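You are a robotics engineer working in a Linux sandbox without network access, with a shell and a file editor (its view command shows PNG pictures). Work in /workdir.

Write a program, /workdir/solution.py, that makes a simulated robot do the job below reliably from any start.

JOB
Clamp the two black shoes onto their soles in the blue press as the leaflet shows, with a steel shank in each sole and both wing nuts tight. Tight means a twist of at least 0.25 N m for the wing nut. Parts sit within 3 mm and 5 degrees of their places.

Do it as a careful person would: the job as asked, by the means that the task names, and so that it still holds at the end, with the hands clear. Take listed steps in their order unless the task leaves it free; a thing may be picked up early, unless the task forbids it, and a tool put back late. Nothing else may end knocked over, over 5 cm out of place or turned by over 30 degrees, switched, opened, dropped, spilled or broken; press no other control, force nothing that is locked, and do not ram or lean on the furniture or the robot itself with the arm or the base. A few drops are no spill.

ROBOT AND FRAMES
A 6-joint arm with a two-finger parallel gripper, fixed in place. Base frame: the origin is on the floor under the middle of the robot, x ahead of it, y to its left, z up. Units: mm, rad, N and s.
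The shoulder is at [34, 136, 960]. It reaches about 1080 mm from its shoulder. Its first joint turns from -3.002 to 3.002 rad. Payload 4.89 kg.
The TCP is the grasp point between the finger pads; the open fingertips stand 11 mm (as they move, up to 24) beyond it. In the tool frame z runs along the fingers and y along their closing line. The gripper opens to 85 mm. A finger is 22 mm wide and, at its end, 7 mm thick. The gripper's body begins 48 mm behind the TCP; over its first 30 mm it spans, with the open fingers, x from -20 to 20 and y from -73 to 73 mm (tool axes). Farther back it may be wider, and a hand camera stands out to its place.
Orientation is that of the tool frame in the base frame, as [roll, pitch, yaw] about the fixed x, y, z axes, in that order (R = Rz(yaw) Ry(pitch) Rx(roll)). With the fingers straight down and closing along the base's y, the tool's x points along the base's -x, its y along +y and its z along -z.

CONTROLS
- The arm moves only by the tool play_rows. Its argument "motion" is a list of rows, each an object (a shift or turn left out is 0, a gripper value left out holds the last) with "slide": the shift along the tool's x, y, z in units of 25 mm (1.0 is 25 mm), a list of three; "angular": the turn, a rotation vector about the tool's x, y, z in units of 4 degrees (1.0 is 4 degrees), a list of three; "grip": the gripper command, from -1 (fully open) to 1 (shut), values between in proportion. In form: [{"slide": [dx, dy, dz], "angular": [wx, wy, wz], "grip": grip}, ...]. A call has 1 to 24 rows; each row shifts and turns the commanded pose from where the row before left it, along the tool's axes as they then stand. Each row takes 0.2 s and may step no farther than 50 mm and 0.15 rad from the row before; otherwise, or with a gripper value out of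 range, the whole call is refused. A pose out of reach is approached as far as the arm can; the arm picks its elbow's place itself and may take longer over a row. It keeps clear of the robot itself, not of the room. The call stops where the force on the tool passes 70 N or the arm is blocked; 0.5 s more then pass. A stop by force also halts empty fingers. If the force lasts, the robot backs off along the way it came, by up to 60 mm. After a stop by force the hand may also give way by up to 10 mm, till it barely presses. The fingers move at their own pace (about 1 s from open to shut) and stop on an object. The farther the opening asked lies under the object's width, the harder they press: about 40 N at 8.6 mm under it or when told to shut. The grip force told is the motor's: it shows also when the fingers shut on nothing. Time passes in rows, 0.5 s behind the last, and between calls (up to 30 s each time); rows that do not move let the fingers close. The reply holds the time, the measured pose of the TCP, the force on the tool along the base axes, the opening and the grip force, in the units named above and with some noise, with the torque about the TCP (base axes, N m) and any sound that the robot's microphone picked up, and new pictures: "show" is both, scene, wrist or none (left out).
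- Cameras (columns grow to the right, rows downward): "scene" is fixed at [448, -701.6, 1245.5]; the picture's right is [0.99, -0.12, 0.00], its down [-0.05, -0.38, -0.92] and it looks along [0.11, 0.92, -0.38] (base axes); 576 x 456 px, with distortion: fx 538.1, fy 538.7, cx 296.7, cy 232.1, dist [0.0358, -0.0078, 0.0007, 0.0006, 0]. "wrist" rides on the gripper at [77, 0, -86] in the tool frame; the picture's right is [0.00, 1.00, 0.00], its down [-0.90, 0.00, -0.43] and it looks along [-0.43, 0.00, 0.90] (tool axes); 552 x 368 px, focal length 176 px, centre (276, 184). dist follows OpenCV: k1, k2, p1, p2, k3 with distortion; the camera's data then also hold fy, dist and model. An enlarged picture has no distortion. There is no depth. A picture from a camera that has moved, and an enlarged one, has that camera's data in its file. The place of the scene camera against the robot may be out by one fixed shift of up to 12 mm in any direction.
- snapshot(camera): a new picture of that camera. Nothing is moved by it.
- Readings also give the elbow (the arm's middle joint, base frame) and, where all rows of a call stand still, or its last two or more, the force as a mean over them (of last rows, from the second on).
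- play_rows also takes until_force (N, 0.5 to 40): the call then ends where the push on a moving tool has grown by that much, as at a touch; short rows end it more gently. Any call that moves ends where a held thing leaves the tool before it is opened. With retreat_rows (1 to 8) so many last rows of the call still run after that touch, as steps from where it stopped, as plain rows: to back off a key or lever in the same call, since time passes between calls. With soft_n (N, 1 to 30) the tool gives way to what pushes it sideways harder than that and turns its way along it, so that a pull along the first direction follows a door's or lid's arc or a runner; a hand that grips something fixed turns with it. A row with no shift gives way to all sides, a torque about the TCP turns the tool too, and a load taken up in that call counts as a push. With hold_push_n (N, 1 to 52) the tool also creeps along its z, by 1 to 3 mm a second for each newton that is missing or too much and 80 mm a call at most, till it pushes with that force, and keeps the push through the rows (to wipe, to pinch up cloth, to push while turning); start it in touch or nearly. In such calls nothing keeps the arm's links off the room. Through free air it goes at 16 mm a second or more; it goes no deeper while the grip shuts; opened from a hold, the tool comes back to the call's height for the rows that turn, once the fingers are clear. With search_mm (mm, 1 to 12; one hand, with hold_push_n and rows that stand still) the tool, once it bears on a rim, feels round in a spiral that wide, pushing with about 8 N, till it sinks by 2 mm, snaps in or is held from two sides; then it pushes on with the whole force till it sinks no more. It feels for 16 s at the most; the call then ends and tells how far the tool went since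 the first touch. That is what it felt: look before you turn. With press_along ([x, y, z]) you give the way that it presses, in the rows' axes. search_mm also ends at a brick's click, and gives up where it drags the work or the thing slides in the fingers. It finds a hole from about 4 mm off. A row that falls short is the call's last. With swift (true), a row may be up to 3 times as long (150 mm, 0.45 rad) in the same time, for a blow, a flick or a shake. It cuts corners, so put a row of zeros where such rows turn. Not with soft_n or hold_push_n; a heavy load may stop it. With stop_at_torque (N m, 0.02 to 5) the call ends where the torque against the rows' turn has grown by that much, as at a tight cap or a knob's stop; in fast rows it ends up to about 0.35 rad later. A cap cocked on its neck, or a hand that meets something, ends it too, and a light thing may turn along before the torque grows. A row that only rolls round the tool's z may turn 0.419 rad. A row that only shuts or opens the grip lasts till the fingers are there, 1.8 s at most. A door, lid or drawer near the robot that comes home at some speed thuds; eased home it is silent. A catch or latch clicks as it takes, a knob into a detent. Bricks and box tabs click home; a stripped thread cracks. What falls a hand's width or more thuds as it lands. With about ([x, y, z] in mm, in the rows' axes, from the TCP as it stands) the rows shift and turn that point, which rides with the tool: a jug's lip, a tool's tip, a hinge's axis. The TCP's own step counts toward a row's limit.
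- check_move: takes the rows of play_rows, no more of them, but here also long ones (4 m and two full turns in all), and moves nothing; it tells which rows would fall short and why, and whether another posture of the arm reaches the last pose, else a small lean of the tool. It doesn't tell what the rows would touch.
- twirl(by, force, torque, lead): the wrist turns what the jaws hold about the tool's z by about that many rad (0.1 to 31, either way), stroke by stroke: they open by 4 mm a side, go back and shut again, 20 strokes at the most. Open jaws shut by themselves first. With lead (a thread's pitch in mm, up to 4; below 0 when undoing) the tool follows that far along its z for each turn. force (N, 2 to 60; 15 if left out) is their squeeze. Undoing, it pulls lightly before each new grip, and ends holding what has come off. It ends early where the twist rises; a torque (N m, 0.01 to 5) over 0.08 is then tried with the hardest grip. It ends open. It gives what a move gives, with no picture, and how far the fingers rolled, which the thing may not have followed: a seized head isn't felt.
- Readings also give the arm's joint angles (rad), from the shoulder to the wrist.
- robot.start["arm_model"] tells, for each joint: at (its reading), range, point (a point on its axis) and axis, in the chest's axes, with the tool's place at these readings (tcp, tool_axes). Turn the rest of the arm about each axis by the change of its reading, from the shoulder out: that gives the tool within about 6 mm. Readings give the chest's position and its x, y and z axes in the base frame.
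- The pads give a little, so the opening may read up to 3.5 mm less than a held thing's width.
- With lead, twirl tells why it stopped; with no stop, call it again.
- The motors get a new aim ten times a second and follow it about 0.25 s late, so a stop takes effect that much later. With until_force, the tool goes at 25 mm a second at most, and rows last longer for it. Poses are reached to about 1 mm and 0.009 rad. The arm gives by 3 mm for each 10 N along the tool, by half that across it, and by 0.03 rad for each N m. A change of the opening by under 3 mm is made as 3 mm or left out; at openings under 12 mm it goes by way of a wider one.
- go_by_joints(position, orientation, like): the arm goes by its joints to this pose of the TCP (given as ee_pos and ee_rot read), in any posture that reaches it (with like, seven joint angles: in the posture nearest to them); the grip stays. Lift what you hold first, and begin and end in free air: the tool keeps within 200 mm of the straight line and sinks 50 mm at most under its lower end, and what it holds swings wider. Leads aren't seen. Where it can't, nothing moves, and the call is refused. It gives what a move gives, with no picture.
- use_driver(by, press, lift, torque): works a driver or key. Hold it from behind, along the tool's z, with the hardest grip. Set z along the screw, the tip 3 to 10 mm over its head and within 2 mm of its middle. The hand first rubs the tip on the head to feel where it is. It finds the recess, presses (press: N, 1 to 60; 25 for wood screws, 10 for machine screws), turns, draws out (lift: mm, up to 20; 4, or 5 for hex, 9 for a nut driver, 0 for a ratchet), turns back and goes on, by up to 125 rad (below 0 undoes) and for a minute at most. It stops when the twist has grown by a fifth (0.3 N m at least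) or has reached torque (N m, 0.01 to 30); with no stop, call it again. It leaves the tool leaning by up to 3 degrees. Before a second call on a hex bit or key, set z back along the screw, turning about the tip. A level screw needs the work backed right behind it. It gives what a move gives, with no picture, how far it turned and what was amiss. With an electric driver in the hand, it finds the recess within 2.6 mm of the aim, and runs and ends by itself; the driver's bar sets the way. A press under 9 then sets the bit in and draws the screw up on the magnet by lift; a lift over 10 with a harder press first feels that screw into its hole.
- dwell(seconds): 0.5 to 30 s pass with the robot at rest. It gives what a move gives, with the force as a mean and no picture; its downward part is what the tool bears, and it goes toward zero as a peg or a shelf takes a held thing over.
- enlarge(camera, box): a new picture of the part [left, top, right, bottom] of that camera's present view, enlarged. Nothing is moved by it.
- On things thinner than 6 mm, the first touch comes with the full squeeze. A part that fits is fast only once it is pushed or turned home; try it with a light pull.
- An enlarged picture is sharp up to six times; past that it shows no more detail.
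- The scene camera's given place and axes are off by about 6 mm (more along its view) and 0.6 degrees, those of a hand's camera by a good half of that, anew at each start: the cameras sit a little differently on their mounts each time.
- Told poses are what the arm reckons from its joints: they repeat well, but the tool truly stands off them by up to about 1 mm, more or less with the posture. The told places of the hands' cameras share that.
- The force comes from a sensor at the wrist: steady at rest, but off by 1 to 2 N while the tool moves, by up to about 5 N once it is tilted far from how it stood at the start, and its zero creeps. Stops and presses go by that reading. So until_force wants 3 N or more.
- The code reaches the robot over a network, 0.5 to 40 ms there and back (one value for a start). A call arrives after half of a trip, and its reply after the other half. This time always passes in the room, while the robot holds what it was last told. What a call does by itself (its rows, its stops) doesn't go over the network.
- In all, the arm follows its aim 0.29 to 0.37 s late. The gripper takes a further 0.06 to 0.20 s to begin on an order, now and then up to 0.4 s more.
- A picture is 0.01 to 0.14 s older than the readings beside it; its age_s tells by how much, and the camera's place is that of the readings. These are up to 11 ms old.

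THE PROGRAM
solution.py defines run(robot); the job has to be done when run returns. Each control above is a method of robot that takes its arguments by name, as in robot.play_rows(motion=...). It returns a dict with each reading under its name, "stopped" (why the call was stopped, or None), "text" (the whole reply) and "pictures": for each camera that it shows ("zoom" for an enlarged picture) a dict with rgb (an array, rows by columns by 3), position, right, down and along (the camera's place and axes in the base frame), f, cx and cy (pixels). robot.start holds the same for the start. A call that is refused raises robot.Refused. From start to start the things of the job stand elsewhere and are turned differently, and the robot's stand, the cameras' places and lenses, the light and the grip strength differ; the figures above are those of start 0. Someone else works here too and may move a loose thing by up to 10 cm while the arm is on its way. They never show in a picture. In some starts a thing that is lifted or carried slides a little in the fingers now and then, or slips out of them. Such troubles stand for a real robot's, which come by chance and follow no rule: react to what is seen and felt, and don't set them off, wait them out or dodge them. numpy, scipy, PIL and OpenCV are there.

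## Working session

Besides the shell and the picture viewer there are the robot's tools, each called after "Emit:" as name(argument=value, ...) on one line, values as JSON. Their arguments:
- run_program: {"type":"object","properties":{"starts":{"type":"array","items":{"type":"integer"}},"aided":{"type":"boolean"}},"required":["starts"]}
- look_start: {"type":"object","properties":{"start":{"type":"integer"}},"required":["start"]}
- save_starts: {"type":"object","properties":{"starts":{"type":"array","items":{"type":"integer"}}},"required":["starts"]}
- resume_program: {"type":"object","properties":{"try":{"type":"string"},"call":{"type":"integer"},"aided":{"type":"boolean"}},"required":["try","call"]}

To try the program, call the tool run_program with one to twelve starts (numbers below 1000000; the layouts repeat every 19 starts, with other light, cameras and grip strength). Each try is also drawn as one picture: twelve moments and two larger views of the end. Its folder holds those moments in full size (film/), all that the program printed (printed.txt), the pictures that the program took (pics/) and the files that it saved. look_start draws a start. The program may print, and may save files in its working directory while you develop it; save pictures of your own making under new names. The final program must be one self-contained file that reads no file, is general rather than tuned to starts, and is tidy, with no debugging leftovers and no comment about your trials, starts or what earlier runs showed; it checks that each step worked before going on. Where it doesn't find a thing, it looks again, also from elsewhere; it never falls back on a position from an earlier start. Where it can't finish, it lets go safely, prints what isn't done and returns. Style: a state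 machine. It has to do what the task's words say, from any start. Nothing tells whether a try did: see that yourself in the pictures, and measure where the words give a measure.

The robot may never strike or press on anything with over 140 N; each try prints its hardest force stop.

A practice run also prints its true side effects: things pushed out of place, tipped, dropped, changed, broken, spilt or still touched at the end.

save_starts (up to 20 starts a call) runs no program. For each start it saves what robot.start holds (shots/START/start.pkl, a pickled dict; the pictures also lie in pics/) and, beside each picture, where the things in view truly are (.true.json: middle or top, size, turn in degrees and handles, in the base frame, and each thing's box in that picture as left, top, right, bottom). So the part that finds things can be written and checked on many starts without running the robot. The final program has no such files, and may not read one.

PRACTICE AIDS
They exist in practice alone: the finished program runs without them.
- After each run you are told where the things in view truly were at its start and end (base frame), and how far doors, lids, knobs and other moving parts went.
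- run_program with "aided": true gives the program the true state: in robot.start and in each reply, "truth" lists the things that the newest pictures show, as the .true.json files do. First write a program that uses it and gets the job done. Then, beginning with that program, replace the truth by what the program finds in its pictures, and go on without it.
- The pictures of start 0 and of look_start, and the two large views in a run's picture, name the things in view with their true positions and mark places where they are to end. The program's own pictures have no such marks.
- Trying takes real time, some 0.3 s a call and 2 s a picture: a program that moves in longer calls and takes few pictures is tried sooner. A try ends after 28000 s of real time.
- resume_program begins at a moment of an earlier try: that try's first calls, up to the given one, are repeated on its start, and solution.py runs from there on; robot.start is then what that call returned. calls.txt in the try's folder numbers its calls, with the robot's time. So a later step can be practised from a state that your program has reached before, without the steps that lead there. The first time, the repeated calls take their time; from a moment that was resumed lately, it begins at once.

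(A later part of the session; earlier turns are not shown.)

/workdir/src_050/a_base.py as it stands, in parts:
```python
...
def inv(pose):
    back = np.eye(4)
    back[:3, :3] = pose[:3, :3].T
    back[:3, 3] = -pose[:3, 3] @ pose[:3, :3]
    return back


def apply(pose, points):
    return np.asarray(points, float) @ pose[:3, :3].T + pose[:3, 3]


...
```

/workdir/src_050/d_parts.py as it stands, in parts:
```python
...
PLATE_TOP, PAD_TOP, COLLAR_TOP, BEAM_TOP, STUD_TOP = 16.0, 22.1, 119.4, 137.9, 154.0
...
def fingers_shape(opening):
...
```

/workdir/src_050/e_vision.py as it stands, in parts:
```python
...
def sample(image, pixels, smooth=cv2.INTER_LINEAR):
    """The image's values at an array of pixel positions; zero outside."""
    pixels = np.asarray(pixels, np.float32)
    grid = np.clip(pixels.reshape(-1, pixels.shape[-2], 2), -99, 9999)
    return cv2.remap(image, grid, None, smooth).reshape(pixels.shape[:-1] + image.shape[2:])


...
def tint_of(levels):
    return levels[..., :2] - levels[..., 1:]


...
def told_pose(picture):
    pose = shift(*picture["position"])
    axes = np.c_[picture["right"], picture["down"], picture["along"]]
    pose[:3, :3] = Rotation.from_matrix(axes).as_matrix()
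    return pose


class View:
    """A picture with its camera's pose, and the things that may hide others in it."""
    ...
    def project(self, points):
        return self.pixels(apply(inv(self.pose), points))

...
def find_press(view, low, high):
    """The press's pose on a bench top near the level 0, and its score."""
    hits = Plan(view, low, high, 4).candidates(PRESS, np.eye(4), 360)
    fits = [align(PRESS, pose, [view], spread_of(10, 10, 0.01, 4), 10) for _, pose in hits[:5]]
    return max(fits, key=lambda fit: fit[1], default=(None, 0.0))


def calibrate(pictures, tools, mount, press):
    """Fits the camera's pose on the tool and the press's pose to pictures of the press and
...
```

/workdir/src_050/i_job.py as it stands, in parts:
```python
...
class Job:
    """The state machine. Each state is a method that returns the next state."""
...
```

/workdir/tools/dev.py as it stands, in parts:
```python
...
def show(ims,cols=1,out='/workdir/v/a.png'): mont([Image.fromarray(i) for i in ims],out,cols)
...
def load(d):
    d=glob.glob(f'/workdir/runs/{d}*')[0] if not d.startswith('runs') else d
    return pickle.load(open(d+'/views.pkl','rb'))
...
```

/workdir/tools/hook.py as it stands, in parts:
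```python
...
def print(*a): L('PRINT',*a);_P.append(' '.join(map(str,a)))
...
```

```bash
cd /workdir && cat src/i_job.py
```

```text
# ---------------------------------------------------------------- the job

SIDES = {1: "left ", -1: "right ", 0: ""}
# The leaflet's steps, each a kind of thing and the side of the press that it goes to.
STEPS = [(SOLES[1], 1), (SOLES[-1], -1), (SHANK, 1), (SHANK, -1), (SHOES[1], 1), (SHOES[-1], -1),
         (SADDLE, 1), (SADDLE, -1), (BEAM, 0), (WASHER, 1), (WASHER, -1), (NUT, 1), (NUT, -1)]
SURVEY_LINES = (55, 125, -20)
MOST_TROUBLES, MOST_ERRANDS = 18, 16

State = enum.Enum("State", "CALIBRATE SURVEY SEARCH CHOOSE FETCH PLACE CHECK NUDGE THREAD RUN_DOWN TIGHTEN "
                           "RECOVER FINISH DONE")


def sits_well(kind, miss):
    """Whether a thing that misses its target by this pose needs no more moving."""
    aside, above = np.linalg.norm(miss[:2, 3]), miss[2, 3]
    if kind is NUT:
        return aside < 4 and abs(above + 5) < 9 and tilt_of(miss) < 12
    if kind is WASHER:
        return aside < 2.5 and abs(above) < 2.5 and tilt_of(miss) < 10
    rise = np.max(np.abs(miss[2, :2]) * np.ptp(kind.shape.bounds, axis=0)[:2])
    level = rise < (1.6 if kind is SHANK else 6) and miss[2, 2] > 0
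    straight = abs(yaw_of(miss)) < (1.6 if kind is SADDLE else 3.5)
    return level and straight and np.hypot(aside, above) < 2.2


class Job:
    """The state machine. Each state is a method that returns the next state."""

    def __init__(self, robot):
        self.robot, self.worker = robot, Worker(robot)
        self.arm, self.planner, self.things = self.worker.arm, self.worker.planner, self.worker.things
        self.placed, self.snug, self.tight = {}, set(), set()
        self.handled = []
        self.errand = self.step = None
        self.calibrated = False
        self.progress = self.troubles = self.surveys = self.errands = 0

    def run(self):
        state = State.CALIBRATE
        while state is not State.DONE:
            try:
                state = getattr(self, state.name.lower())()
            except (Retry, self.robot.Refused) as trouble:
                print(f"{state.name}: {trouble}")
                self.note(trouble, state)
                state = State.RECOVER if self.troubles < MOST_TROUBLES else State.FINISH

    def note(self, trouble, state):
        """Counts the trouble against the step and the grasp.

        Until the beam is on, a fall casts doubt on the uppermost parts."""
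        self.troubles += 1
        if isinstance(trouble, Dropped):
            for hit in (1, -1) if (BEAM, 0) not in self.placed else ():
                self.handled += [thing for (_, side), thing in self.placed.items() if side == hit][-1:]
        elif state in (State.FETCH, State.PLACE):
            self.planner.failures[self.errand.grasp] += 1

    # ---- states

    def calibrate(self):
        self.worker.find_bench()
        self.calibrated = True
        return State.SURVEY

    def survey(self):
        """Looks for the missing things all along the bench, each time from another line."""
        missing = [thing for thing in self.things if thing.pose is None]
        line = SURVEY_LINES[self.surveys]
        self.surveys += 1
        self.worker.survey(missing, line, fallen=missing != self.things)
        return State.SEARCH

    def search(self):
        for thing in self.things:
            while thing.hint is not None:
                self.worker.look_for(thing)
        return State.CHECK

    def choose(self):
        """Plans the leaflet's next step, or an errand that makes it possible."""
        if self.slack_nuts():
            return State.RUN_DOWN
        step = next((step for step in STEPS if step not in self.placed), None)
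        if step is None:
            return State.TIGHTEN
        target, (kind, _) = self.target_of(*step), step
        spare = sorted((thing for thing in self.loose() if thing.kind is kind),
                       key=lambda thing: apart(thing.pose, target.poses[0])[0])
        if spare and sits_well(kind, target.miss(spare[0])):
            self.finish_step(step, spare[0])
            return State.CHOOSE
        missing = [thing.kind for thing in self.things if thing.pose is None]
        if missing and (kind in missing or self.troubles or not self.placed) and self.surveys < len(SURVEY_LINES):
            return State.SURVEY
        self.errands += 1
        if not spare or self.errands > MOST_ERRANDS:
            return State.FINISH
        thing, miss = spare[0], target.miss(spare[0])
        if kind is SHANK and np.all(np.abs(miss[:3, 3]) < [12, 1.5, 3]) and self.errands % 3:
            self.errand = Errand(thing, None, target, thing.pose @ inv(miss), thing.pose @ inv(miss), 0)
            return State.NUDGE
        self.errand = self.plan(thing, target)
        self.step = step if self.errand.target is target else None
        return State.FETCH

    def fetch(self):
        """Takes the errand's thing. If it is to go onto a rest, that is seen to be still there first."""
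        for rest in self.loose():
            if rest.kind is REST and apart(rest.pose, self.errand.outcome)[0] < REST_TOP + 15:
                planned = rest.pose
                self.worker.inspect(rest)
                if REST.offset(planned, rest.pose) > 2:
                    return State.CHOOSE
        self.handled.append(self.errand.thing)
        self.worker.take(self.errand.thing, self.errand.grasp)
        return State.PLACE

    def place(self):
        errand = self.errand
        if errand.target.makeshift:
            self.worker.lay_down(errand.goal @ errand.grasp.pose)
        else:
            self.worker.set_down(errand.target, errand.goal)
        if self.step and errand.thing.kind is NUT:
            return State.THREAD
        errand.thing.pose = errand.outcome
        self.worker.let_go(errand.target.opening)
        return State.CHECK

    def check(self):
        """Measures how the things that were handled or may have been hit lie now."""
        while self.handled:
            thing = self.handled.pop()
            if thing.pose is not None and thing not in self.handled:
                self.worker.inspect(thing)
        return State.CHOOSE

    def nudge(self):
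        self.handled.append(self.errand.thing)
        self.worker.nudge(self.errand.thing, self.errand.goal)
        return State.CHECK

    def thread(self):
        self.worker.start_thread(self.errand.thing, self.seat(self.step[1]))
        self.finish_step(self.step, self.errand.thing)
        return State.RUN_DOWN

    def run_down(self):
        for side in self.slack_nuts():
            self.handled = [self.placed[NUT, side]]
            self.worker.run_down(self.placed[NUT, side], self.seat(side))
            self.handled = []
            self.snug.add(side)
        return State.CHOOSE

    def tighten(self):
        """Tightens the nuts in turn, and the first once more, which the second may have eased."""
        for side in (-1, 1, -1):
            self.handled = [self.placed[NUT, side]]
            self.tight.discard(side)
            borne = self.worker.tighten(self.placed[NUT, side], self.seat(side))
            print(f"the {SIDES[side]}wing nut bears {borne:.2f} N m")
            if borne < LEAST_TORQUE:
                self.snug.discard(side)
                raise Retry("a wing nut is not tight")
            self.tight.add(side)
        return State.FINISH

    def recover(self):
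        """Frees the hand. What was being handled no longer counts as placed until it is seen to be."""
        if not self.calibrated:
            self.worker.step_aside(self.troubles)
            return State.CALIBRATE
        self.placed = {step: thing for step, thing in self.placed.items() if thing not in self.handled}
        self.worker.free_hand()
        return State.SEARCH

    def finish(self):
        with contextlib.suppress(Retry, self.robot.Refused):
            self.worker.free_hand()
        self.arm.move(shift(z=max(0, 300 - self.arm.aim[2, 3])) @ self.arm.aim)
        undone = [f"the {SIDES[side]}{kind.name} is not in place"
                  for kind, side in STEPS if (kind, side) not in self.placed]
        undone += [f"the {SIDES[side]}wing nut is not tight" for side in (1, -1) if side not in self.tight]
        print("Not done: " + "; ".join(undone) if undone else "Done.")
        return State.DONE

    # ---- what goes where

    def finish_step(self, step, thing):
        self.placed[step] = thing
        if len(self.placed) > self.progress:
            self.progress = len(self.placed)
            self.troubles = self.surveys = self.errands = 0
            self.planner.failures.clear()

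    def slack_nuts(self):
        return [side for kind, side in self.placed if kind is NUT and side not in self.snug]

    def loose(self):
        return [thing for thing in self.things if thing.pose is not None and thing not in self.placed.values()]

    def seat(self, side):
        return shift(STUD_X, side * STUD_Y, BEAM_TOP + 2)

    def target_of(self, kind, side):
        if kind.name == "sole":
            return Target([shift(0, side * SOLE_Y, PAD_TOP)], GUIDE_HEIGHT)
        if kind is SHANK or kind.name == "shoe":
            sole = self.placed[SOLES[side], side].pose
            sole = flat(*sole[:2, 3], PAD_TOP, yaw_of(sole))
            if kind is SHANK:
                return Target(kind.twins(sole @ shift(*RECESS * [1, side, 1])), 2, drop=5)
            return Target([sole @ shift(z=SOLE_FLOOR)], 7)
        if kind is SADDLE:
            hole = apply(self.placed[SHOES[side], side].pose, LAST_HOLE)
            return Target([shift(*hole - [SADDLE_PIN_X, 0, SADDLE_BAR_Z])], 18,
                          marks=[[SADDLE_PIN_X, 0, 0]], tight=True)
        if kind is BEAM:
            return Target(kind.twins(flat(STUD_X, 0, BEAM_TOP - 9, 90)), STUD_TOP - COLLAR_TOP, tight=True)
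        if kind is WASHER:
            return Target(kind.twins(self.seat(side) @ shift(z=-2)), 17, drop=7, marks=[[0, 0, 0]], tight=True)
        on_tip = flat(STUD_X, side * STUD_Y, STUD_TOP - 5, 90 + HUB_FLAT)
        return Target(kind.twins(on_tip), 5, marks=[[0, 0, 0]], tight=True, headings=(0, 180))

    def rolled_onto_rest(self, thing):
        """A target from which a saddle or the beam, held on its side, rights itself on a free rest."""
        half_width = thing.shape.bounds[1, 1]
        bottom = SADDLE_BAR_Z if thing.kind is SADDLE else thing.shape.bounds[0, 2]
        rests = [rest for rest in self.loose() if rest.kind is REST]
        poses, outcomes = [], []
        for rest, yaw, x, side in itertools.product(rests, (0, 180), (0, 9), (1, -1)):
            edge = shift(0, side * half_width, bottom)
            upright = rest.pose @ flat(0, 0, REST_TOP - bottom, yaw) @ shift(x)
            rolled = upright @ edge @ turn(EX, -45 * side) @ inv(edge)
            if clearance([(thing.shape, rolled), (thing.shape, upright)], self.planner.obstacles(thing, rest), 4) >= 4:
                poses.append(rolled)
                outcomes.append(upright)
        return Target(poses, opening=70, outcomes=outcomes)

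    def plan(self, thing, target):
        """The errand that brings the thing to the target, or one that rights it or clears the way for it."""
        planner, loose = self.planner, self.loose()
        loads = planner.loads_on(thing, thing.pose) + planner.loads_on(thing, target.poses[0])
        tilt, axis = tilt_of(thing.pose), unit(np.cross(thing.pose[2, :3], EZ))
        postures = [[thing.kind.resting(thing.pose)] * 2]
        if tilt > 150:
            postures = [[grounded(thing.shape, turn(EX, sign * roll)) for roll in (130, 90)] for sign in (1, -1)]
        if tilt > 45 and thing.kind in (SADDLE, BEAM):
            target = self.rolled_onto_rest(thing)
        elif (25 if thing.kind is WASHER else 45) < tilt <= 150:
            postures = [[grounded(thing.shape, turn(axis, roll)) for roll in (37, 0)]]

        def clearings(place):
            for other in planner.neighbours(thing, 60):
                if other in loose and planner.errand(thing, place, without=other):
                    yield planner.errand(other, planner.parking(other))

        def options():
            for load in loads:
                if load in loose:
                    yield planner.errand(load, planner.parking(load))
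            yield planner.errand(thing, target)
            yield from (errand for errand in clearings(target) if errand and errand.cost < MAKESHIFT)
            for aslant, posture in postures:
                yield planner.stopover(thing, target, aslant, posture)
            yield from clearings(target)
            aside = planner.parking(thing)
            yield planner.errand(thing, aside)
            yield planner.errand(thing, planner.parking(thing, leaning=True))
            yield from clearings(aside)

        errand = next(filter(None, options()), None)
        if errand is None:
            thing.lose(thing.pose)
            raise Retry(f"the {thing.name} cannot be taken as it lies")
        return errand


def run(robot):
    Job(robot).run()
```

```bash
cd /workdir; cat runs/050_start409/printed.txt; ls runs/050_start409; cat tools/rs2.py; cat tools/hook.py; cat tools/mk.sh; wc -l runs/050_start409/calls.txt; ls runs/050_start409/pics/*zoom.png | wc -l
```

```text
PLACE: the shank has slipped out of the fingers
PLACE: the shank has slipped out of the fingers
Not done: the right shank is not in place; the left shoe is not in place; the right shoe is not in place; the left saddle is not in place; the right saddle is not in place; the beam is not in place; the left washer is not in place; the right washer is not in place; the left wing nut is not in place; the right wing nut is not in place; the left wing nut is not tight; the right wing nut is not tight
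calls.txt
film
film.png
pics
printed.txt
solution.py
# resume state for the unaided try 043_start309 (shoes placed), rebuilt from its pictures
exec(open('/workdir/tools/dev.py').read())
d='runs/043_start309/pics/';D=pickle.load(open('survey.pkl','rb'));start=pickle.load(open('shots/5/start.pkl','rb'))
start['pictures']['wrist']['f']=json.load(open(d+'000_wrist.json'))['f']
class R: pass
R.start=start;j=Job(R);m0=j.worker.mount;F=D[5]['frame'];P=[]
for f in sorted(glob.glob(d+'*zoom.json'))[:4]: P.append(dict(json.load(open(f)),rgb=np.array(Image.open(f[:-4]+'png').convert('RGB'))))
told=[inv(F)@told_pose(p) for p in P];want=(hand(-10,0,300),hand(-10,0,300,-90),hand(-10,0,300,90),hand(0,0,200))
S=pickle.load(open('shots/309/start.pkl','rb'));R.start=S;j=Job(R);m0=j.worker.mount
tools=[t@inv(m0) for t in told];press,s0=find_press(View(P[0],told[0]),(-200,-200),(200,200));mount,press,s=calibrate(P,tools,m0,press)
view=View(P[0],inv(press)@tools[0]@mount);fp=[[[x,y,PAD_TOP] for y in(50,-50)] for x in np.linspace(-90,30,20)]
white=np.median(tint_of(sample(view.levels,view.project(fp))),axis=(0,1));print(s0,s,p6(press),white,file=sys.stderr)
for t,p in zip(j.things,pickle.load(open('v/poses5.pkl','rb'))): t.pose=p
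for st in STEPS[:6]:
    tg=j.target_of(*st);t=min((t for t in j.loose() if t.kind is st[0]),key=lambda t:apart(t.pose,tg.poses[0])[0]);t.pose=tg.poses[0];j.placed[st]=t
pickle.dump([dict(frame=F@press,mount=mount,white=white,things=[t.pose for t in j.things],tool=np.eye(4),start=S)],open('resume.pkl','wb'))
s=open('tools/rs.py').read();print(s[s.index("_ji="):s.rindex("'''")].replace("    for st in STEPS:","    [t.lose(t.pose) for t in j.things if t.kind is SADDLE and t.pose[1,3]>0];j.handled=[t for t in j.things if t.name=='shoe']\n    for st in STEPS:"))
print("del STEPS[7:];Job.tighten=lambda j:State.FINISH")


# ---- development hooks
import pickle,time,os,traceback,sys
np.set_printoptions(precision=1,suppress=True,linewidth=200)
_f=open('log.txt','w');_t0=time.process_time();_V=[];_F=[];_W=[None];_depth=[0];_truth=[None];_calls=[0]
import builtins
def L(*a): builtins.print(f'{_calls[0]:3d}',*a,file=_f,flush=True)
def p6(T): return None if T is None else ' '.join(f'{x:.1f}' for x in np.r_[T[:3,3],Rotation.from_matrix(T[:3,:3]).as_euler('xyz',degrees=True)])
def tp6(T): return p6(T@turn(EY,180))
Arm.force=property(lambda a:np.array(a.reading.get('mean force',a.reading['contact_force']))@a.frame[:3,:3])
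_KEY={'sole':'gum','shoe':'black','saddle':'press saddle'}
def terr(shape,T):
    k=[k for k in ON_BENCH if k.shape is shape]
    if not _truth[0] or not k or T is None: return ''
    k=k[0];F=_W[0].arm.frame;c=apply(T,shape.bounds.mean(0))
    tr=[(c-apply(inv(F),t['centre']),wrap(yaw_of(F@T)-t['yaw'],k.period or 1e-3),t['tilt']) for t in _truth[0] if _KEY.get(k.name,k.name) in t['name'] and 'tilt' in t]
    if not tr: return ''
    e=min(tr,key=lambda e:np.linalg.norm(e[0]));return f'| err {e[0]} {e[1]:.1f} tilt {e[2]}'
_seen={}
def _changes(truth):
    w=_W[0];F=inv(w.arm.frame)
    for t in truth:
        if 'centre' not in t: continue
        old=_seen.setdefault(t['name'],[]);c=np.array(t['centre'],float)
        if any(np.linalg.norm(c-o)<3 for o in old): continue
        old.append(c)
        if _calls[0]>36 and not (w.held and _KEY.get(w.held.name,w.held.name) in t['name']): L('  NEWPOS',t['name'],apply(F,c),round(wrap(t.get('yaw',0)+yaw_of(F))),t.get('tilt'))
CHAOS={};DRILL=[];_J=[None];_n=[0]
_chaos=[False];_dropped=collections.Counter()
LATE={};_late=[0];MOST={}
_hv=Worker.hover
def _hover(w,goal,pts):
    if _late[0]==2:
        _late[0]=0;_chaos[0]=True;d=_rng.normal(0,5,2);L('CHAOS hover',d)
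        w.arm.move(shift(*d,8)@goal) if _chaos.__setitem__(0,False) is None else 0
        _chaos[0]=True;w.move(shift(*d,6)@goal)
    return _hv(w,goal,pts)
Worker.hover=_hover
_tr=Worker.travel
def _travel(w,*a,**k):
    j=_J[0]
    if w.held and not k and (DRILL and j.step or _dropped[w.held]<1 and _rng.random()<CHAOS.get(w.held.name,0)): _chaos[0]=True;_dropped[w.held]+=1;_n[0]+=1
    elif w.held and not k and j.step and _dropped[w.held]<MOST.get(w.held.name,1) and _rng.random()<LATE.get(w.held.name,0): _late[0]=_rng.integers(1,3);_dropped[w.held]+=1
    try: return _tr(w,*a,**k)
    finally: _chaos[0]=False;_late[0]*=_late[0]==2
Worker.travel=_travel
_ch,_fin,_to,_ALL=Job.choose,Job.finish,Job.target_of,list(STEPS)
def _choose(j):
    _J[0]=j
    if DRILL:
        if _n[0]>=DRILL[0][1]+1: return _finish(j,'passed')
        if getattr(j,'_n',0)!=_n[0]: j._n=_n[0];j.troubles=j.surveys=j.errands=0;j.planner.failures.clear()
        s=_ALL[DRILL[0][0]];STEPS.remove(s);STEPS.insert(0,s)
        if j.troubles>7 or j.surveys>1: return State.FINISH
    return _ch(j)
def _finish(j,how='FAILED'):
    if DRILL:
        print('the drill',DRILL.pop(0),how,_n[0]);_n[0]=0;j.troubles=j.surveys=j.errands=0
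        if DRILL: return State.RECOVER
    return _fin(j)
def _target_of(j,*a):
    if not DRILL: return _to(j,*a)
    old=j.placed;j.placed={}
    for st in _ALL[:2]+_ALL[4:6]: t=Thing(st[0]);t.pose=_to(j,*st).poses[0];j.placed[st]=t
    try: return _to(j,*a)
    finally: j.placed=old
_pl=Job.place
def _place(j):
    if DRILL and j.step and _n[0]>=DRILL[0][1]: _n[0]+=1;j.step=None;j.worker.put_back();return State.SEARCH
    return _pl(j)
Job.choose,Job.finish,Job.target_of,Job.place=_choose,_finish,_target_of,_place
_lf=Worker.look_for
def _look_for(w,th,*a):
    h=th.hint;_lf(w,th,*a);F=inv(w.arm.frame)
    tr=[(apply(F,t['centre']),t) for t in _truth[0] or [] if _KEY.get(th.name,th.name) in t['name'] and 'tilt' in t]
    c,t=min(tr,key=lambda x:np.linalg.norm((x[0]-h[:3,3])[:2]),default=(None,None))
    L('SOUGHT',th.name,h[:3,3].round().astype(int),'true',None if t is None else (c.round().astype(int).tolist(),t['tilt']),'NOT FOUND' if th.pose is None else f'found {tilt_of(th.pose):.0f} '+terr(th.shape,th.pose).split('tilt')[0])
Worker.look_for=_look_for
class Spy:
    def __init__(s,r):
        global _rng;_rng=np.random.default_rng(int(np.sum(r.start['pictures']['wrist']['rgb'],dtype=np.int64)));s.r=r;s.start=r.start;s.Refused=r.Refused
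    def __getattr__(s,n):
        def call(**k):
            drop=n=='play_rows' and _chaos[0]
            if drop:
                _chaos[0]=False;rows=k['motion'];i=_rng.integers(len(rows) if _rng.random()<.25 else min(8,len(rows)));rows=[dict(x) for x in rows[:min(i+2,14)]];i=min(i,len(rows)-1)
                rows[i]['grip']=grip_value(_W[0].arm.opening+25);k=dict(motion=rows+[{}]*7+[{'grip':1},{}])
            elif n=='play_rows' and _late[0]==1 and 1<len(k['motion'])<24 and 'slide' in k['motion'][0]:
                drop=True;_late[0]=0;rows=k['motion'];i=max(0,len(rows)-1-_rng.integers(6));rows=[dict(x) for x in rows[:i+2]]
                if i>8: s.r.play_rows(motion=rows[:i-4]);rows=rows[i-4:];i=4
                rows[i]['grip']=grip_value(_W[0].arm.opening+25);k=dict(motion=rows+[{}]*7+[{'grip':1},{}]);L('CHAOS late')
            r=getattr(s.r,n)(**k);_calls[0]+=1
            if drop: r['stopped']='CHAOS: the held thing left the tool'
            if r.get('truth'):
                _truth[0]=r['truth'];_changes(r['truth'])
            m=k.get('motion',[])
            if 'ee_pos' in r and _W[0] and (r['stopped'] or len(k)>1 or n!='play_rows' or (m and list(m[0])==['grip'])):
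                a=_W[0].arm;old=a.reading;a.reading=r
                L('  ',n[:4],{x:y for x,y in k.items() if x!='motion'} or '',tp6(a.pose),'w',r['width'],'ff',r['finger_force'],'F',a.force,'M',np.round(a.torque,2).tolist(),(r['stopped'] or '').replace('the force on the tool changed by','dF')[:90],
                  *[l for l in r['text'].split('\n') if l.split(':')[0] not in s.start and not l.startswith(('mean force','stopped','joints allow'))])
                a.reading=old
            return r
        return call
def _wrap(c,n,after):
    f=getattr(c,n)
    def g(*a,**k):
        _depth[0]+=1
        try: r=f(*a,**k)
        finally: _depth[0]-=1
        if _depth[0]==0: after(n,r,*a,**k)
        return r
    setattr(c,n,g)
def _fit(n,r,shape,name,views):
    ids=[getattr(v,'id',-1) for v in views]
    if r[0] is not None: _F.append((name,[k.shape for k in ON_BENCH].index(shape) if name!='press' else -1,r[0],ids))
    if n!='fit' and (n!='polish' or r[1]<.6): L(f'  #{len(_F)-1}',n,name,'v',ids[-1:],p6(r[0]),f's={r[1]:.2f}',terr(shape,r[0]))
for _nm in ('fit','polish','settle'): _wrap(Kind,_nm,lambda n,r,k,pose,views,*a,**kw:_fit(n,r,k.shape,k.name,views))
_wrap(Kind,'search',lambda n,r,k,views,*a,**kw:_fit(n,r,k.shape,k.name,views))
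_look=Worker.look
def _l(w,*a,**k):
    v=_look(w,*a,**k);v.id=len(_V)
    _V.append(dict(png=cv2.imencode('.png',v.rgb.astype(np.uint8))[1],f=v.focal,c=v.centre+.5,pose=v.pose,white=v.white,tool=w.arm.pose,w=w.arm.opening,things=[t.pose for t in w.things],truth=_truth[0],frame=w.arm.frame,mount=w.mount,call=_calls[0],in_hand=w.in_hand));return v
Worker.look=_l
_mh=Worker.has_slid
def _m(w,*a,**k):
    th=w.held;_depth[0]+=1
    try: r=_mh(w,*a,**k)
    finally: _depth[0]-=1
    class v: id=len(_V)-1
    d=w.debug
    _fit(('SLID ' if r else 'held ')+f'{d[1]:.2f} {d[2]:.1f} ['+p6(d[3])+']',(w.arm.pose@w.in_hand,d[0]),th.shape,th.kind.name,[v]);return r
Worker.has_slid=_m
_tk=Worker.take
def _t(w,thing,grasp,*a,**k):
    L('TAKE',thing.kind.name,p6(thing.pose),'tool',tp6(thing.pose@grasp.pose),'w',grasp.width,f'cpu {time.process_time()-_t0:.0f}');return _tk(w,thing,grasp,*a,**k)
Worker.take=_t
_wi=Worker.__init__
def _i(w,r): _wi(w,r);_W[0]=w
Worker.__init__=_i
_ri=Retry.__init__
def _r(s,*a): L('RETRY',*a);_ri(s,*a)
Retry.__init__=_r
for _s in State:
    if hasattr(Job,_s.name.lower()):
        def _g(j,f=getattr(Job,_s.name.lower()),n=_s.name):
            L('==',n,f'cpu {time.process_time()-_t0:.0f}',(p6(j.errand.goal)+' tool '+tp6(j.errand.goal@j.errand.grasp.pose)) if n=='PLACE' else '');return f(j)
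        setattr(Job,_s.name.lower(),_g)
_print=print;_P=[]
def print(*a): L('PRINT',*a);_P.append(' '.join(map(str,a)))
_run=run
def run(robot):
    try: _run(Spy(robot))
    except Exception: L(traceback.format_exc());print(traceback.format_exc()[-100:])
    L(f'cpu {time.process_time()-_t0:.0f}');_print(len(_P),_P[-1][:100])
    pickle.dump((_V,_F),open('views.pkl','wb'))
cd /workdir; cat src/*.py tools/hook.py | sed "s/^        return changed$/        self.debug = (same_score, slid_score, seen_shift, inv(pads) @ slid @ inv(same) @ pads); return changed/" > solution.py; echo "$1" >> solution.py; cd /tmp && python3 - <<'E'
import ast,builtins,pickle
src=open('/workdir/solution.py').read();G={};exec(src,G)
import symtable
def walk(t):
    for s in t.get_symbols():
        if s.is_global() and s.is_referenced() and s.get_name() not in G and not hasattr(builtins,s.get_name()) and t.get_name()!='top': print('UNDEFINED',s.get_name(),t.get_name())
    for c in t.get_children(): walk(c)
walk(symtable.symtable(src,'s','exec'))
class R:
    start=pickle.load(open('/workdir/shots/0/start.pkl','rb'));Refused=KeyError
    def snapshot(s,camera): return s.start
    def play_rows(s,**k): raise SystemExit('smoke ok')
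G['run'](R())
E
452 runs/050_start409/calls.txt
135
```

```bash
cd /workdir && cat tools/rs.py; cat tools/dev.py | head -80; cat tools/mont.py; python3 - <<'E'
import glob
fs=sorted(glob.glob('runs/050_start409/pics/*zoom.png'))
print(' '.join(f'{i}:{f.split("/")[-1][:3]}' for i,f in enumerate(fs) if i>=80))
E
sed -n 270,330p runs/050_start409/calls.txt | cut -c1-150
```

```text
# rs.py RUN:VIEW ... : prints the hook line that restores the job at those views, and the calls to resume from
exec(open('/workdir/tools/dev.py').read())
S=[]
for a in sys.argv[1:]:
    run,i=a.split(':');i=int(i);V,F=load(run);v=dict(V[i]);v.pop('png')
    L=[l.split() for l in open(f'runs/{run}/calls.txt')];e=[l for l in L if l[3]=='enlarge'][i+4]
    print(run,int(e[0])-1,file=sys.stderr)
    v['start']=pickle.load(open(f'shots/{int(run.split("start")[1])%19}/start.pkl','rb'))
    v['start']['pictures']['wrist']['f']=json.load(open(sorted(glob.glob(f'runs/{run}/pics/*wrist.json'))[0]))['f'];S.append(v)
pickle.dump(S,open('/workdir/resume.pkl','wb'))
print('''
_ji=Job.__init__
def _jinit(j,r):
    v=min(pickle.load(open('/workdir/resume.pkl','rb')),key=lambda v:np.linalg.norm((v['frame']@v['tool'])[:3,3]-r.start['ee_pos']))
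    r.start={**v['start'],**r.start,'pictures':v['start']['pictures']};_ji(j,r);w=j.worker
    j.arm.set_frame(v['frame']);w.mount,w.white,j.calibrated=v['mount'],v['white'],True
    for t,p in zip(j.things,v['things']):
        t.pose=p
        if p is None: t.hint=shift(*v['tool'][:2,3]+[20,70],160)
    for st in STEPS:
        sp=[t for t in j.loose() if t.kind is st[0] and sits_well(t.kind,j.target_of(*st).miss(t))]
        if not sp: break
        j.finish_step(st,sp[0])
Job.__init__=_jinit;Job.calibrate=lambda j:State.SEARCH
_si=Spy.__init__
def _sinit(s,r):
    global _rng;_rng=np.random.default_rng(int(r.start['t']*10));s.r=r;s.start=r.start;s.Refused=r.Refused
Spy.__init__=_sinit
''')
import glob,pickle,json,sys,time
from PIL import Image
sys.path.insert(0,'/workdir/tools')
from mont import mont
for f in sorted(glob.glob('/workdir/src/*.py')): exec(compile(open(f).read(),f,'exec'))
np.set_printoptions(precision=2,suppress=True,linewidth=200)
def p6(T): return np.r_[T[:3,3],Rotation.from_matrix(T[:3,:3]).as_euler('xyz',degrees=True)]
def loadpics(d):
    out=[]
    for f in sorted(glob.glob(d+'/pics/*zoom.png')):
        p=json.load(open(f[:-3]+'json'));p['rgb']=np.array(Image.open(f).convert('RGB'));out.append(p)
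    return out
def overlay(view,items,scale=1.5,crop=True,size=None,gamma=.75,others=()):
    P=[view.project(apply(T,view.edges_of(S,T,others)[0][:,0])) for S,T in items]
    P=np.concatenate(P) if P else np.zeros((0,2))
    lo,hi=np.zeros(2),view.size.astype(float)
    if crop and len(P): lo=np.maximum(P.min(0)-15,0);hi=np.minimum(P.max(0)+15,view.size)
    if size: scale=min(size[0]/(hi-lo)[0],size[1]/(hi-lo)[1])
    M=np.array([[scale,0,-lo[0]*scale],[0,scale,-lo[1]*scale]])
    im=cv2.warpAffine((255*(view.rgb/255)**gamma).astype(np.uint8),M,tuple(((hi-lo)*scale).astype(int)),flags=cv2.INTER_CUBIC)
    for p in (P-lo)*scale: cv2.circle(im,tuple(np.round(p*4).astype(int)),3,(0,255,0),-1,cv2.LINE_AA,2)
    return im
def show(ims,cols=1,out='/workdir/v/a.png'): mont([Image.fromarray(i) for i in ims],out,cols)
def gridview(view,T,xr,yr,z,s,grid=10,axes=(0,1,2)):
    xs=np.arange(xr[0],xr[1],1/s);ys=np.arange(yr[1],yr[0],-1/s)
    X,Y=np.meshgrid(xs,ys);P=np.zeros(X.shape+(3,));P[...,axes[0]]=X;P[...,axes[1]]=Y;P[...,axes[2]]=z
    im=np.clip(sample(view.rgb,view.project(apply(T,P)),cv2.INTER_CUBIC),0,255)
    if not grid: return im
    im=(255*(im/255.)**.75).astype(np.uint8)
    for x in range(int(np.ceil(xr[0]/grid))*grid,xr[1],grid):
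        for y in range(int(np.ceil(yr[0]/grid))*grid,yr[1],grid):
            c=(int(round((x-xr[0])*s)),int(round((yr[1]-y)*s)));cv2.circle(im,c,1 if x and y else 2,(0,255,255),-1)
        if x%(2*grid)==0: cv2.putText(im,str(x),(int((x-xr[0])*s)-8,10),0,.35,(255,0,0))
    for y in range(int(np.ceil(yr[0]/grid))*grid,yr[1],grid):
        cv2.putText(im,str(y),(0,int((yr[1]-y)*s)+3),0,.35,(255,0,0))
    return im
def fitshape(build,x0,sig,views,reach=(3,2,1,1),kin=0.3,others=()):
    """build(x)->list of polylines/edges array (N,4,3) of fixed N + Shape for visibility"""
    x0=np.array(x0,float);n=len(x0);x=np.r_[x0,np.zeros(3*len(views))];x0=x.copy();sig=np.r_[np.broadcast_to(sig,n),[kin]*3*len(views)]
    for r in reach:
      for it in range(3):
        global along
        old=along;counts=[]
        def rec(a,b,s):
            p=old(a,b,s);counts.append(len(p));return p
        along=rec;S=build(x[:n]);var=[]
        for k in range(n):
            itc=iter(counts)
            def rep(a,b,s):
                c=next(itc);return a+(b-a)*((np.arange(c)+.5)/c)[:,None]
            along=rep;xx=x[:n].copy();xx[k]+=1e-3*sig[k];var.append(build(xx).points)
        along=old
        A=[];B=[];W=[]
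        for i,v in enumerate(views):
            e,_=v.edges_of(S,np.eye(4),others)
            if len(e)<3: continue
            key={p.tobytes():j for j,p in enumerate(S.points)};idx=[key[p.tobytes()] for p in e[:,0]]
            px,nr=v.trace(e,inv(v.pose));sc=v.focal/np.linalg.norm(e[:,0].mean(0)-v.eye);w=max(.8,r*sc/2)
            o,s,cr=v.crossings(px,nr,2.5*w);ww=cr*np.sqrt(s)*np.exp(-.5*(o/w)**2);j=ww.argmax(1);o=o[np.arange(len(j)),j];ww=ww.max(1);ww=ww/(ww+.3)
            J=np.zeros((len(e),len(x)))
            for k in range(n): J[:,k]=1e3*((v.project(var[k][idx])-px)*nr).sum(1)
            for k in range(3): J[:,n+3*i+k]=((v.project(e[:,0]+np.eye(3)[k]*kin)-px)*nr).sum(1)
            A.append(J);B.append(o);W.append(ww)
        A,B,W=map(np.concatenate,(A,B,W))
        st=np.linalg.solve((A.T*W)@A+np.eye(len(x))*2,A.T@(W*B)-2*(x-x0)/sig)*sig
        x+=st
        for i,v in enumerate(views): v.pose[:3,3]-=st[n+3*i:n+3*i+3]
    print('rms px',np.sqrt((W*B*B).sum()/W.sum()),'w',W.mean(),'kin',np.abs(x[n:]).max())
    return x[:n]
def getv(*names):
    V=pickle.load(open('/workdir/views.pkl','rb'));return [View(V[n][0],inv(V[n][1])@told_pose(V[n][0])@V[n][2]) for n in names]
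def logs():
    out={}
    for f in glob.glob('/workdir/runs/00[89]_*/log.pkl')+glob.glob('/workdir/runs/010_*/log.pkl'): out[int(f.split('start')[1].split('/')[0])]=f
    return dict(sorted(out.items()))
def load(d):
    d=glob.glob(f'/workdir/runs/{d}*')[0] if not d.startswith('runs') else d
    return pickle.load(open(d+'/views.pkl','rb'))
def mkview(v): return View(dict(rgb=cv2.imdecode(v['png'],1),f=v['f'],cx=v['c'][0],cy=v['c'][1]),v['pose'].copy(),v['white'],[(fingers_shape(round(v['w'])),v['tool'])])
def planner_at(run,vi):
import sys
from PIL import Image, ImageDraw
def mont(files,out,cols=2,scale=1.0,label=True):
    ims=[Image.open(f).convert('RGB') if isinstance(f,str) else f for f in files]
    ims=[i.resize((int(i.width*scale),int(i.height*scale)),Image.LANCZOS) for i in ims]
    w=max(i.width for i in ims);h=max(i.height for i in ims)
    rows=(len(ims)+cols-1)//cols
    M=Image.new('RGB',(w*cols,h*rows))
    d=ImageDraw.Draw(M)
    for k,i in enumerate(ims):
        M.paste(i,((k%cols)*w,(k//cols)*h))
        if label and isinstance(files[k],str): d.text(((k%cols)*w+3,(k//cols)*h+3),files[k][-34:],fill=(255,255,0))
    M.save(out)
if __name__=='__main__':
    mont(sys.argv[4:],sys.argv[1],int(sys.argv[2]),float(sys.argv[3]))
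80:317 81:320 82:323 83:326 84:330 85:334 86:337 87:341 88:351 89:354 90:357 91:360 92:363 93:367 94:370 95:372 96:375 97:378 98:381 99:384 100:387 101:390 102:394 103:397 104:400 105:403 106:406 107:409 108:412 109:416 110:419 111:422 112:425 113:428 114:431 115:434 116:437 117:440 118:444 119:447 120:450 121:453 122:456 123:459 124:462 125:465 126:468 127:472 128:475 129:478 130:481 131:484 132:487 133:490 134:494
270 455.3 s play_rows
271 455.3 s enlarge
272 457.2 s play_rows
273 458.6 s play_rows
274 458.6 s enlarge
275 470.1 s play_rows
276 471.4 s play_rows
277 471.4 s enlarge
278 473.4 s play_rows
279 474.7 s play_rows
280 474.7 s enlarge
281 476.5 s play_rows
282 477.8 s play_rows
283 477.8 s enlarge
284 485.0 s play_rows
285 486.3 s play_rows
286 486.3 s enlarge
287 488.0 s play_rows
288 489.3 s play_rows
289 489.4 s enlarge
290 495.5 s play_rows
291 496.8 s play_rows
292 496.8 s enlarge
293 499.1 s play_rows
294 501.8 s play_rows
295 503.1 s play_rows
296 503.1 s enlarge
297 506.1 s play_rows
298 507.4 s play_rows
299 507.4 s enlarge
300 509.4 s play_rows
301 510.9 s play_rows
302 512.2 s play_rows
303 512.2 s enlarge
304 518.2 s play_rows
305 519.5 s play_rows
306 520.8 s play_rows
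307 522.3 s play_rows
308 523.8 s play_rows
309 525.5 s play_rows
310 528.0 s play_rows
311 529.3 s play_rows
312 529.4 s enlarge
313 531.3 s play_rows
314 532.6 s play_rows
315 532.6 s enlarge
316 534.4 s play_rows
317 535.7 s play_rows
318 535.7 s enlarge
319 541.4 s play_rows
320 542.6 s play_rows
321 542.7 s enlarge
322 544.4 s play_rows
323 545.7 s play_rows
324 545.8 s enlarge
325 549.0 s play_rows
326 550.2 s play_rows
327 550.3 s enlarge
328 552.2 s play_rows
329 553.5 s play_rows
330 553.6 s enlarge
```

```bash
cd /workdir && export OMP_NUM_THREADS=1 && cat > tools/un.py <<'E'
# unaided try -> views in the bench frame: views,F,mount,white = unaided(run,start)
exec(open('/workdir/tools/dev.py').read())
def unaided(run,start,idx):
    d=f'runs/{run}_start{start}/pics/';D=pickle.load(open('survey.pkl','rb'));F=D[start%19]['frame']
    fs=sorted(glob.glob(d+'*zoom.json'));ld=lambda f:dict(json.load(open(f)),rgb=np.array(Image.open(f[:-4]+'png').convert('RGB')))
    P=[ld(f) for f in fs[:4]];told=[inv(F)@told_pose(p) for p in P]
    class R: pass
    R.start=S=pickle.load(open(f'shots/{start}/start.pkl','rb'));m0=Job(R).worker.mount
    tools=[t@inv(m0) for t in told];press,s0=find_press(View(P[0],told[0]),(-200,-200),(200,200));mount,press,s=calibrate(P,tools,m0,press)
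    view=View(P[0],inv(press)@tools[0]@mount);fp=[[[x,y,PAD_TOP] for y in(50,-50)] for x in np.linspace(-90,30,20)]
    white=np.median(tint_of(sample(view.levels,view.project(fp))),axis=(0,1));F=F@press;V={}
    for i in idx:
        p=ld(fs[i]);tool=inv(F)@told_pose(p)@inv(m0);V[i]=View(p,tool@mount,white,[(fingers_shape(85),tool)])
    return V,F,mount,white,S
E
cat > /tmp/a.py <<'E'
exec(open('/workdir/tools/un.py').read())
V,F,mount,white,S=unaided('050',409,range(84,135))
c=apply(inv(F),[541,247,746]);print(c)
ims=[]
for i,v in V.items():
    px=v.project([c])[0]
    if np.all((px>20)&(px<v.size-20)) and i>=88:
        s=v.focal/np.linalg.norm(v.eye-c);k=3.0/s
        M=np.array([[k,0,165-px[0]*k],[0,k,150-px[1]*k]])
        im=cv2.warpAffine((255*(v.rgb/255)**.8).astype(np.uint8),M,(330,300),flags=cv2.INTER_CUBIC);cv2.putText(im,f'{i} {s:.1f} {(v.eye-c).round()}',(2,12),0,.4,(255,255,0));ims.append(im)
show(ims[:12],4)
E
python3 /tmp/a.py
```

```text
[-106.54 -195.82    6.28]
```

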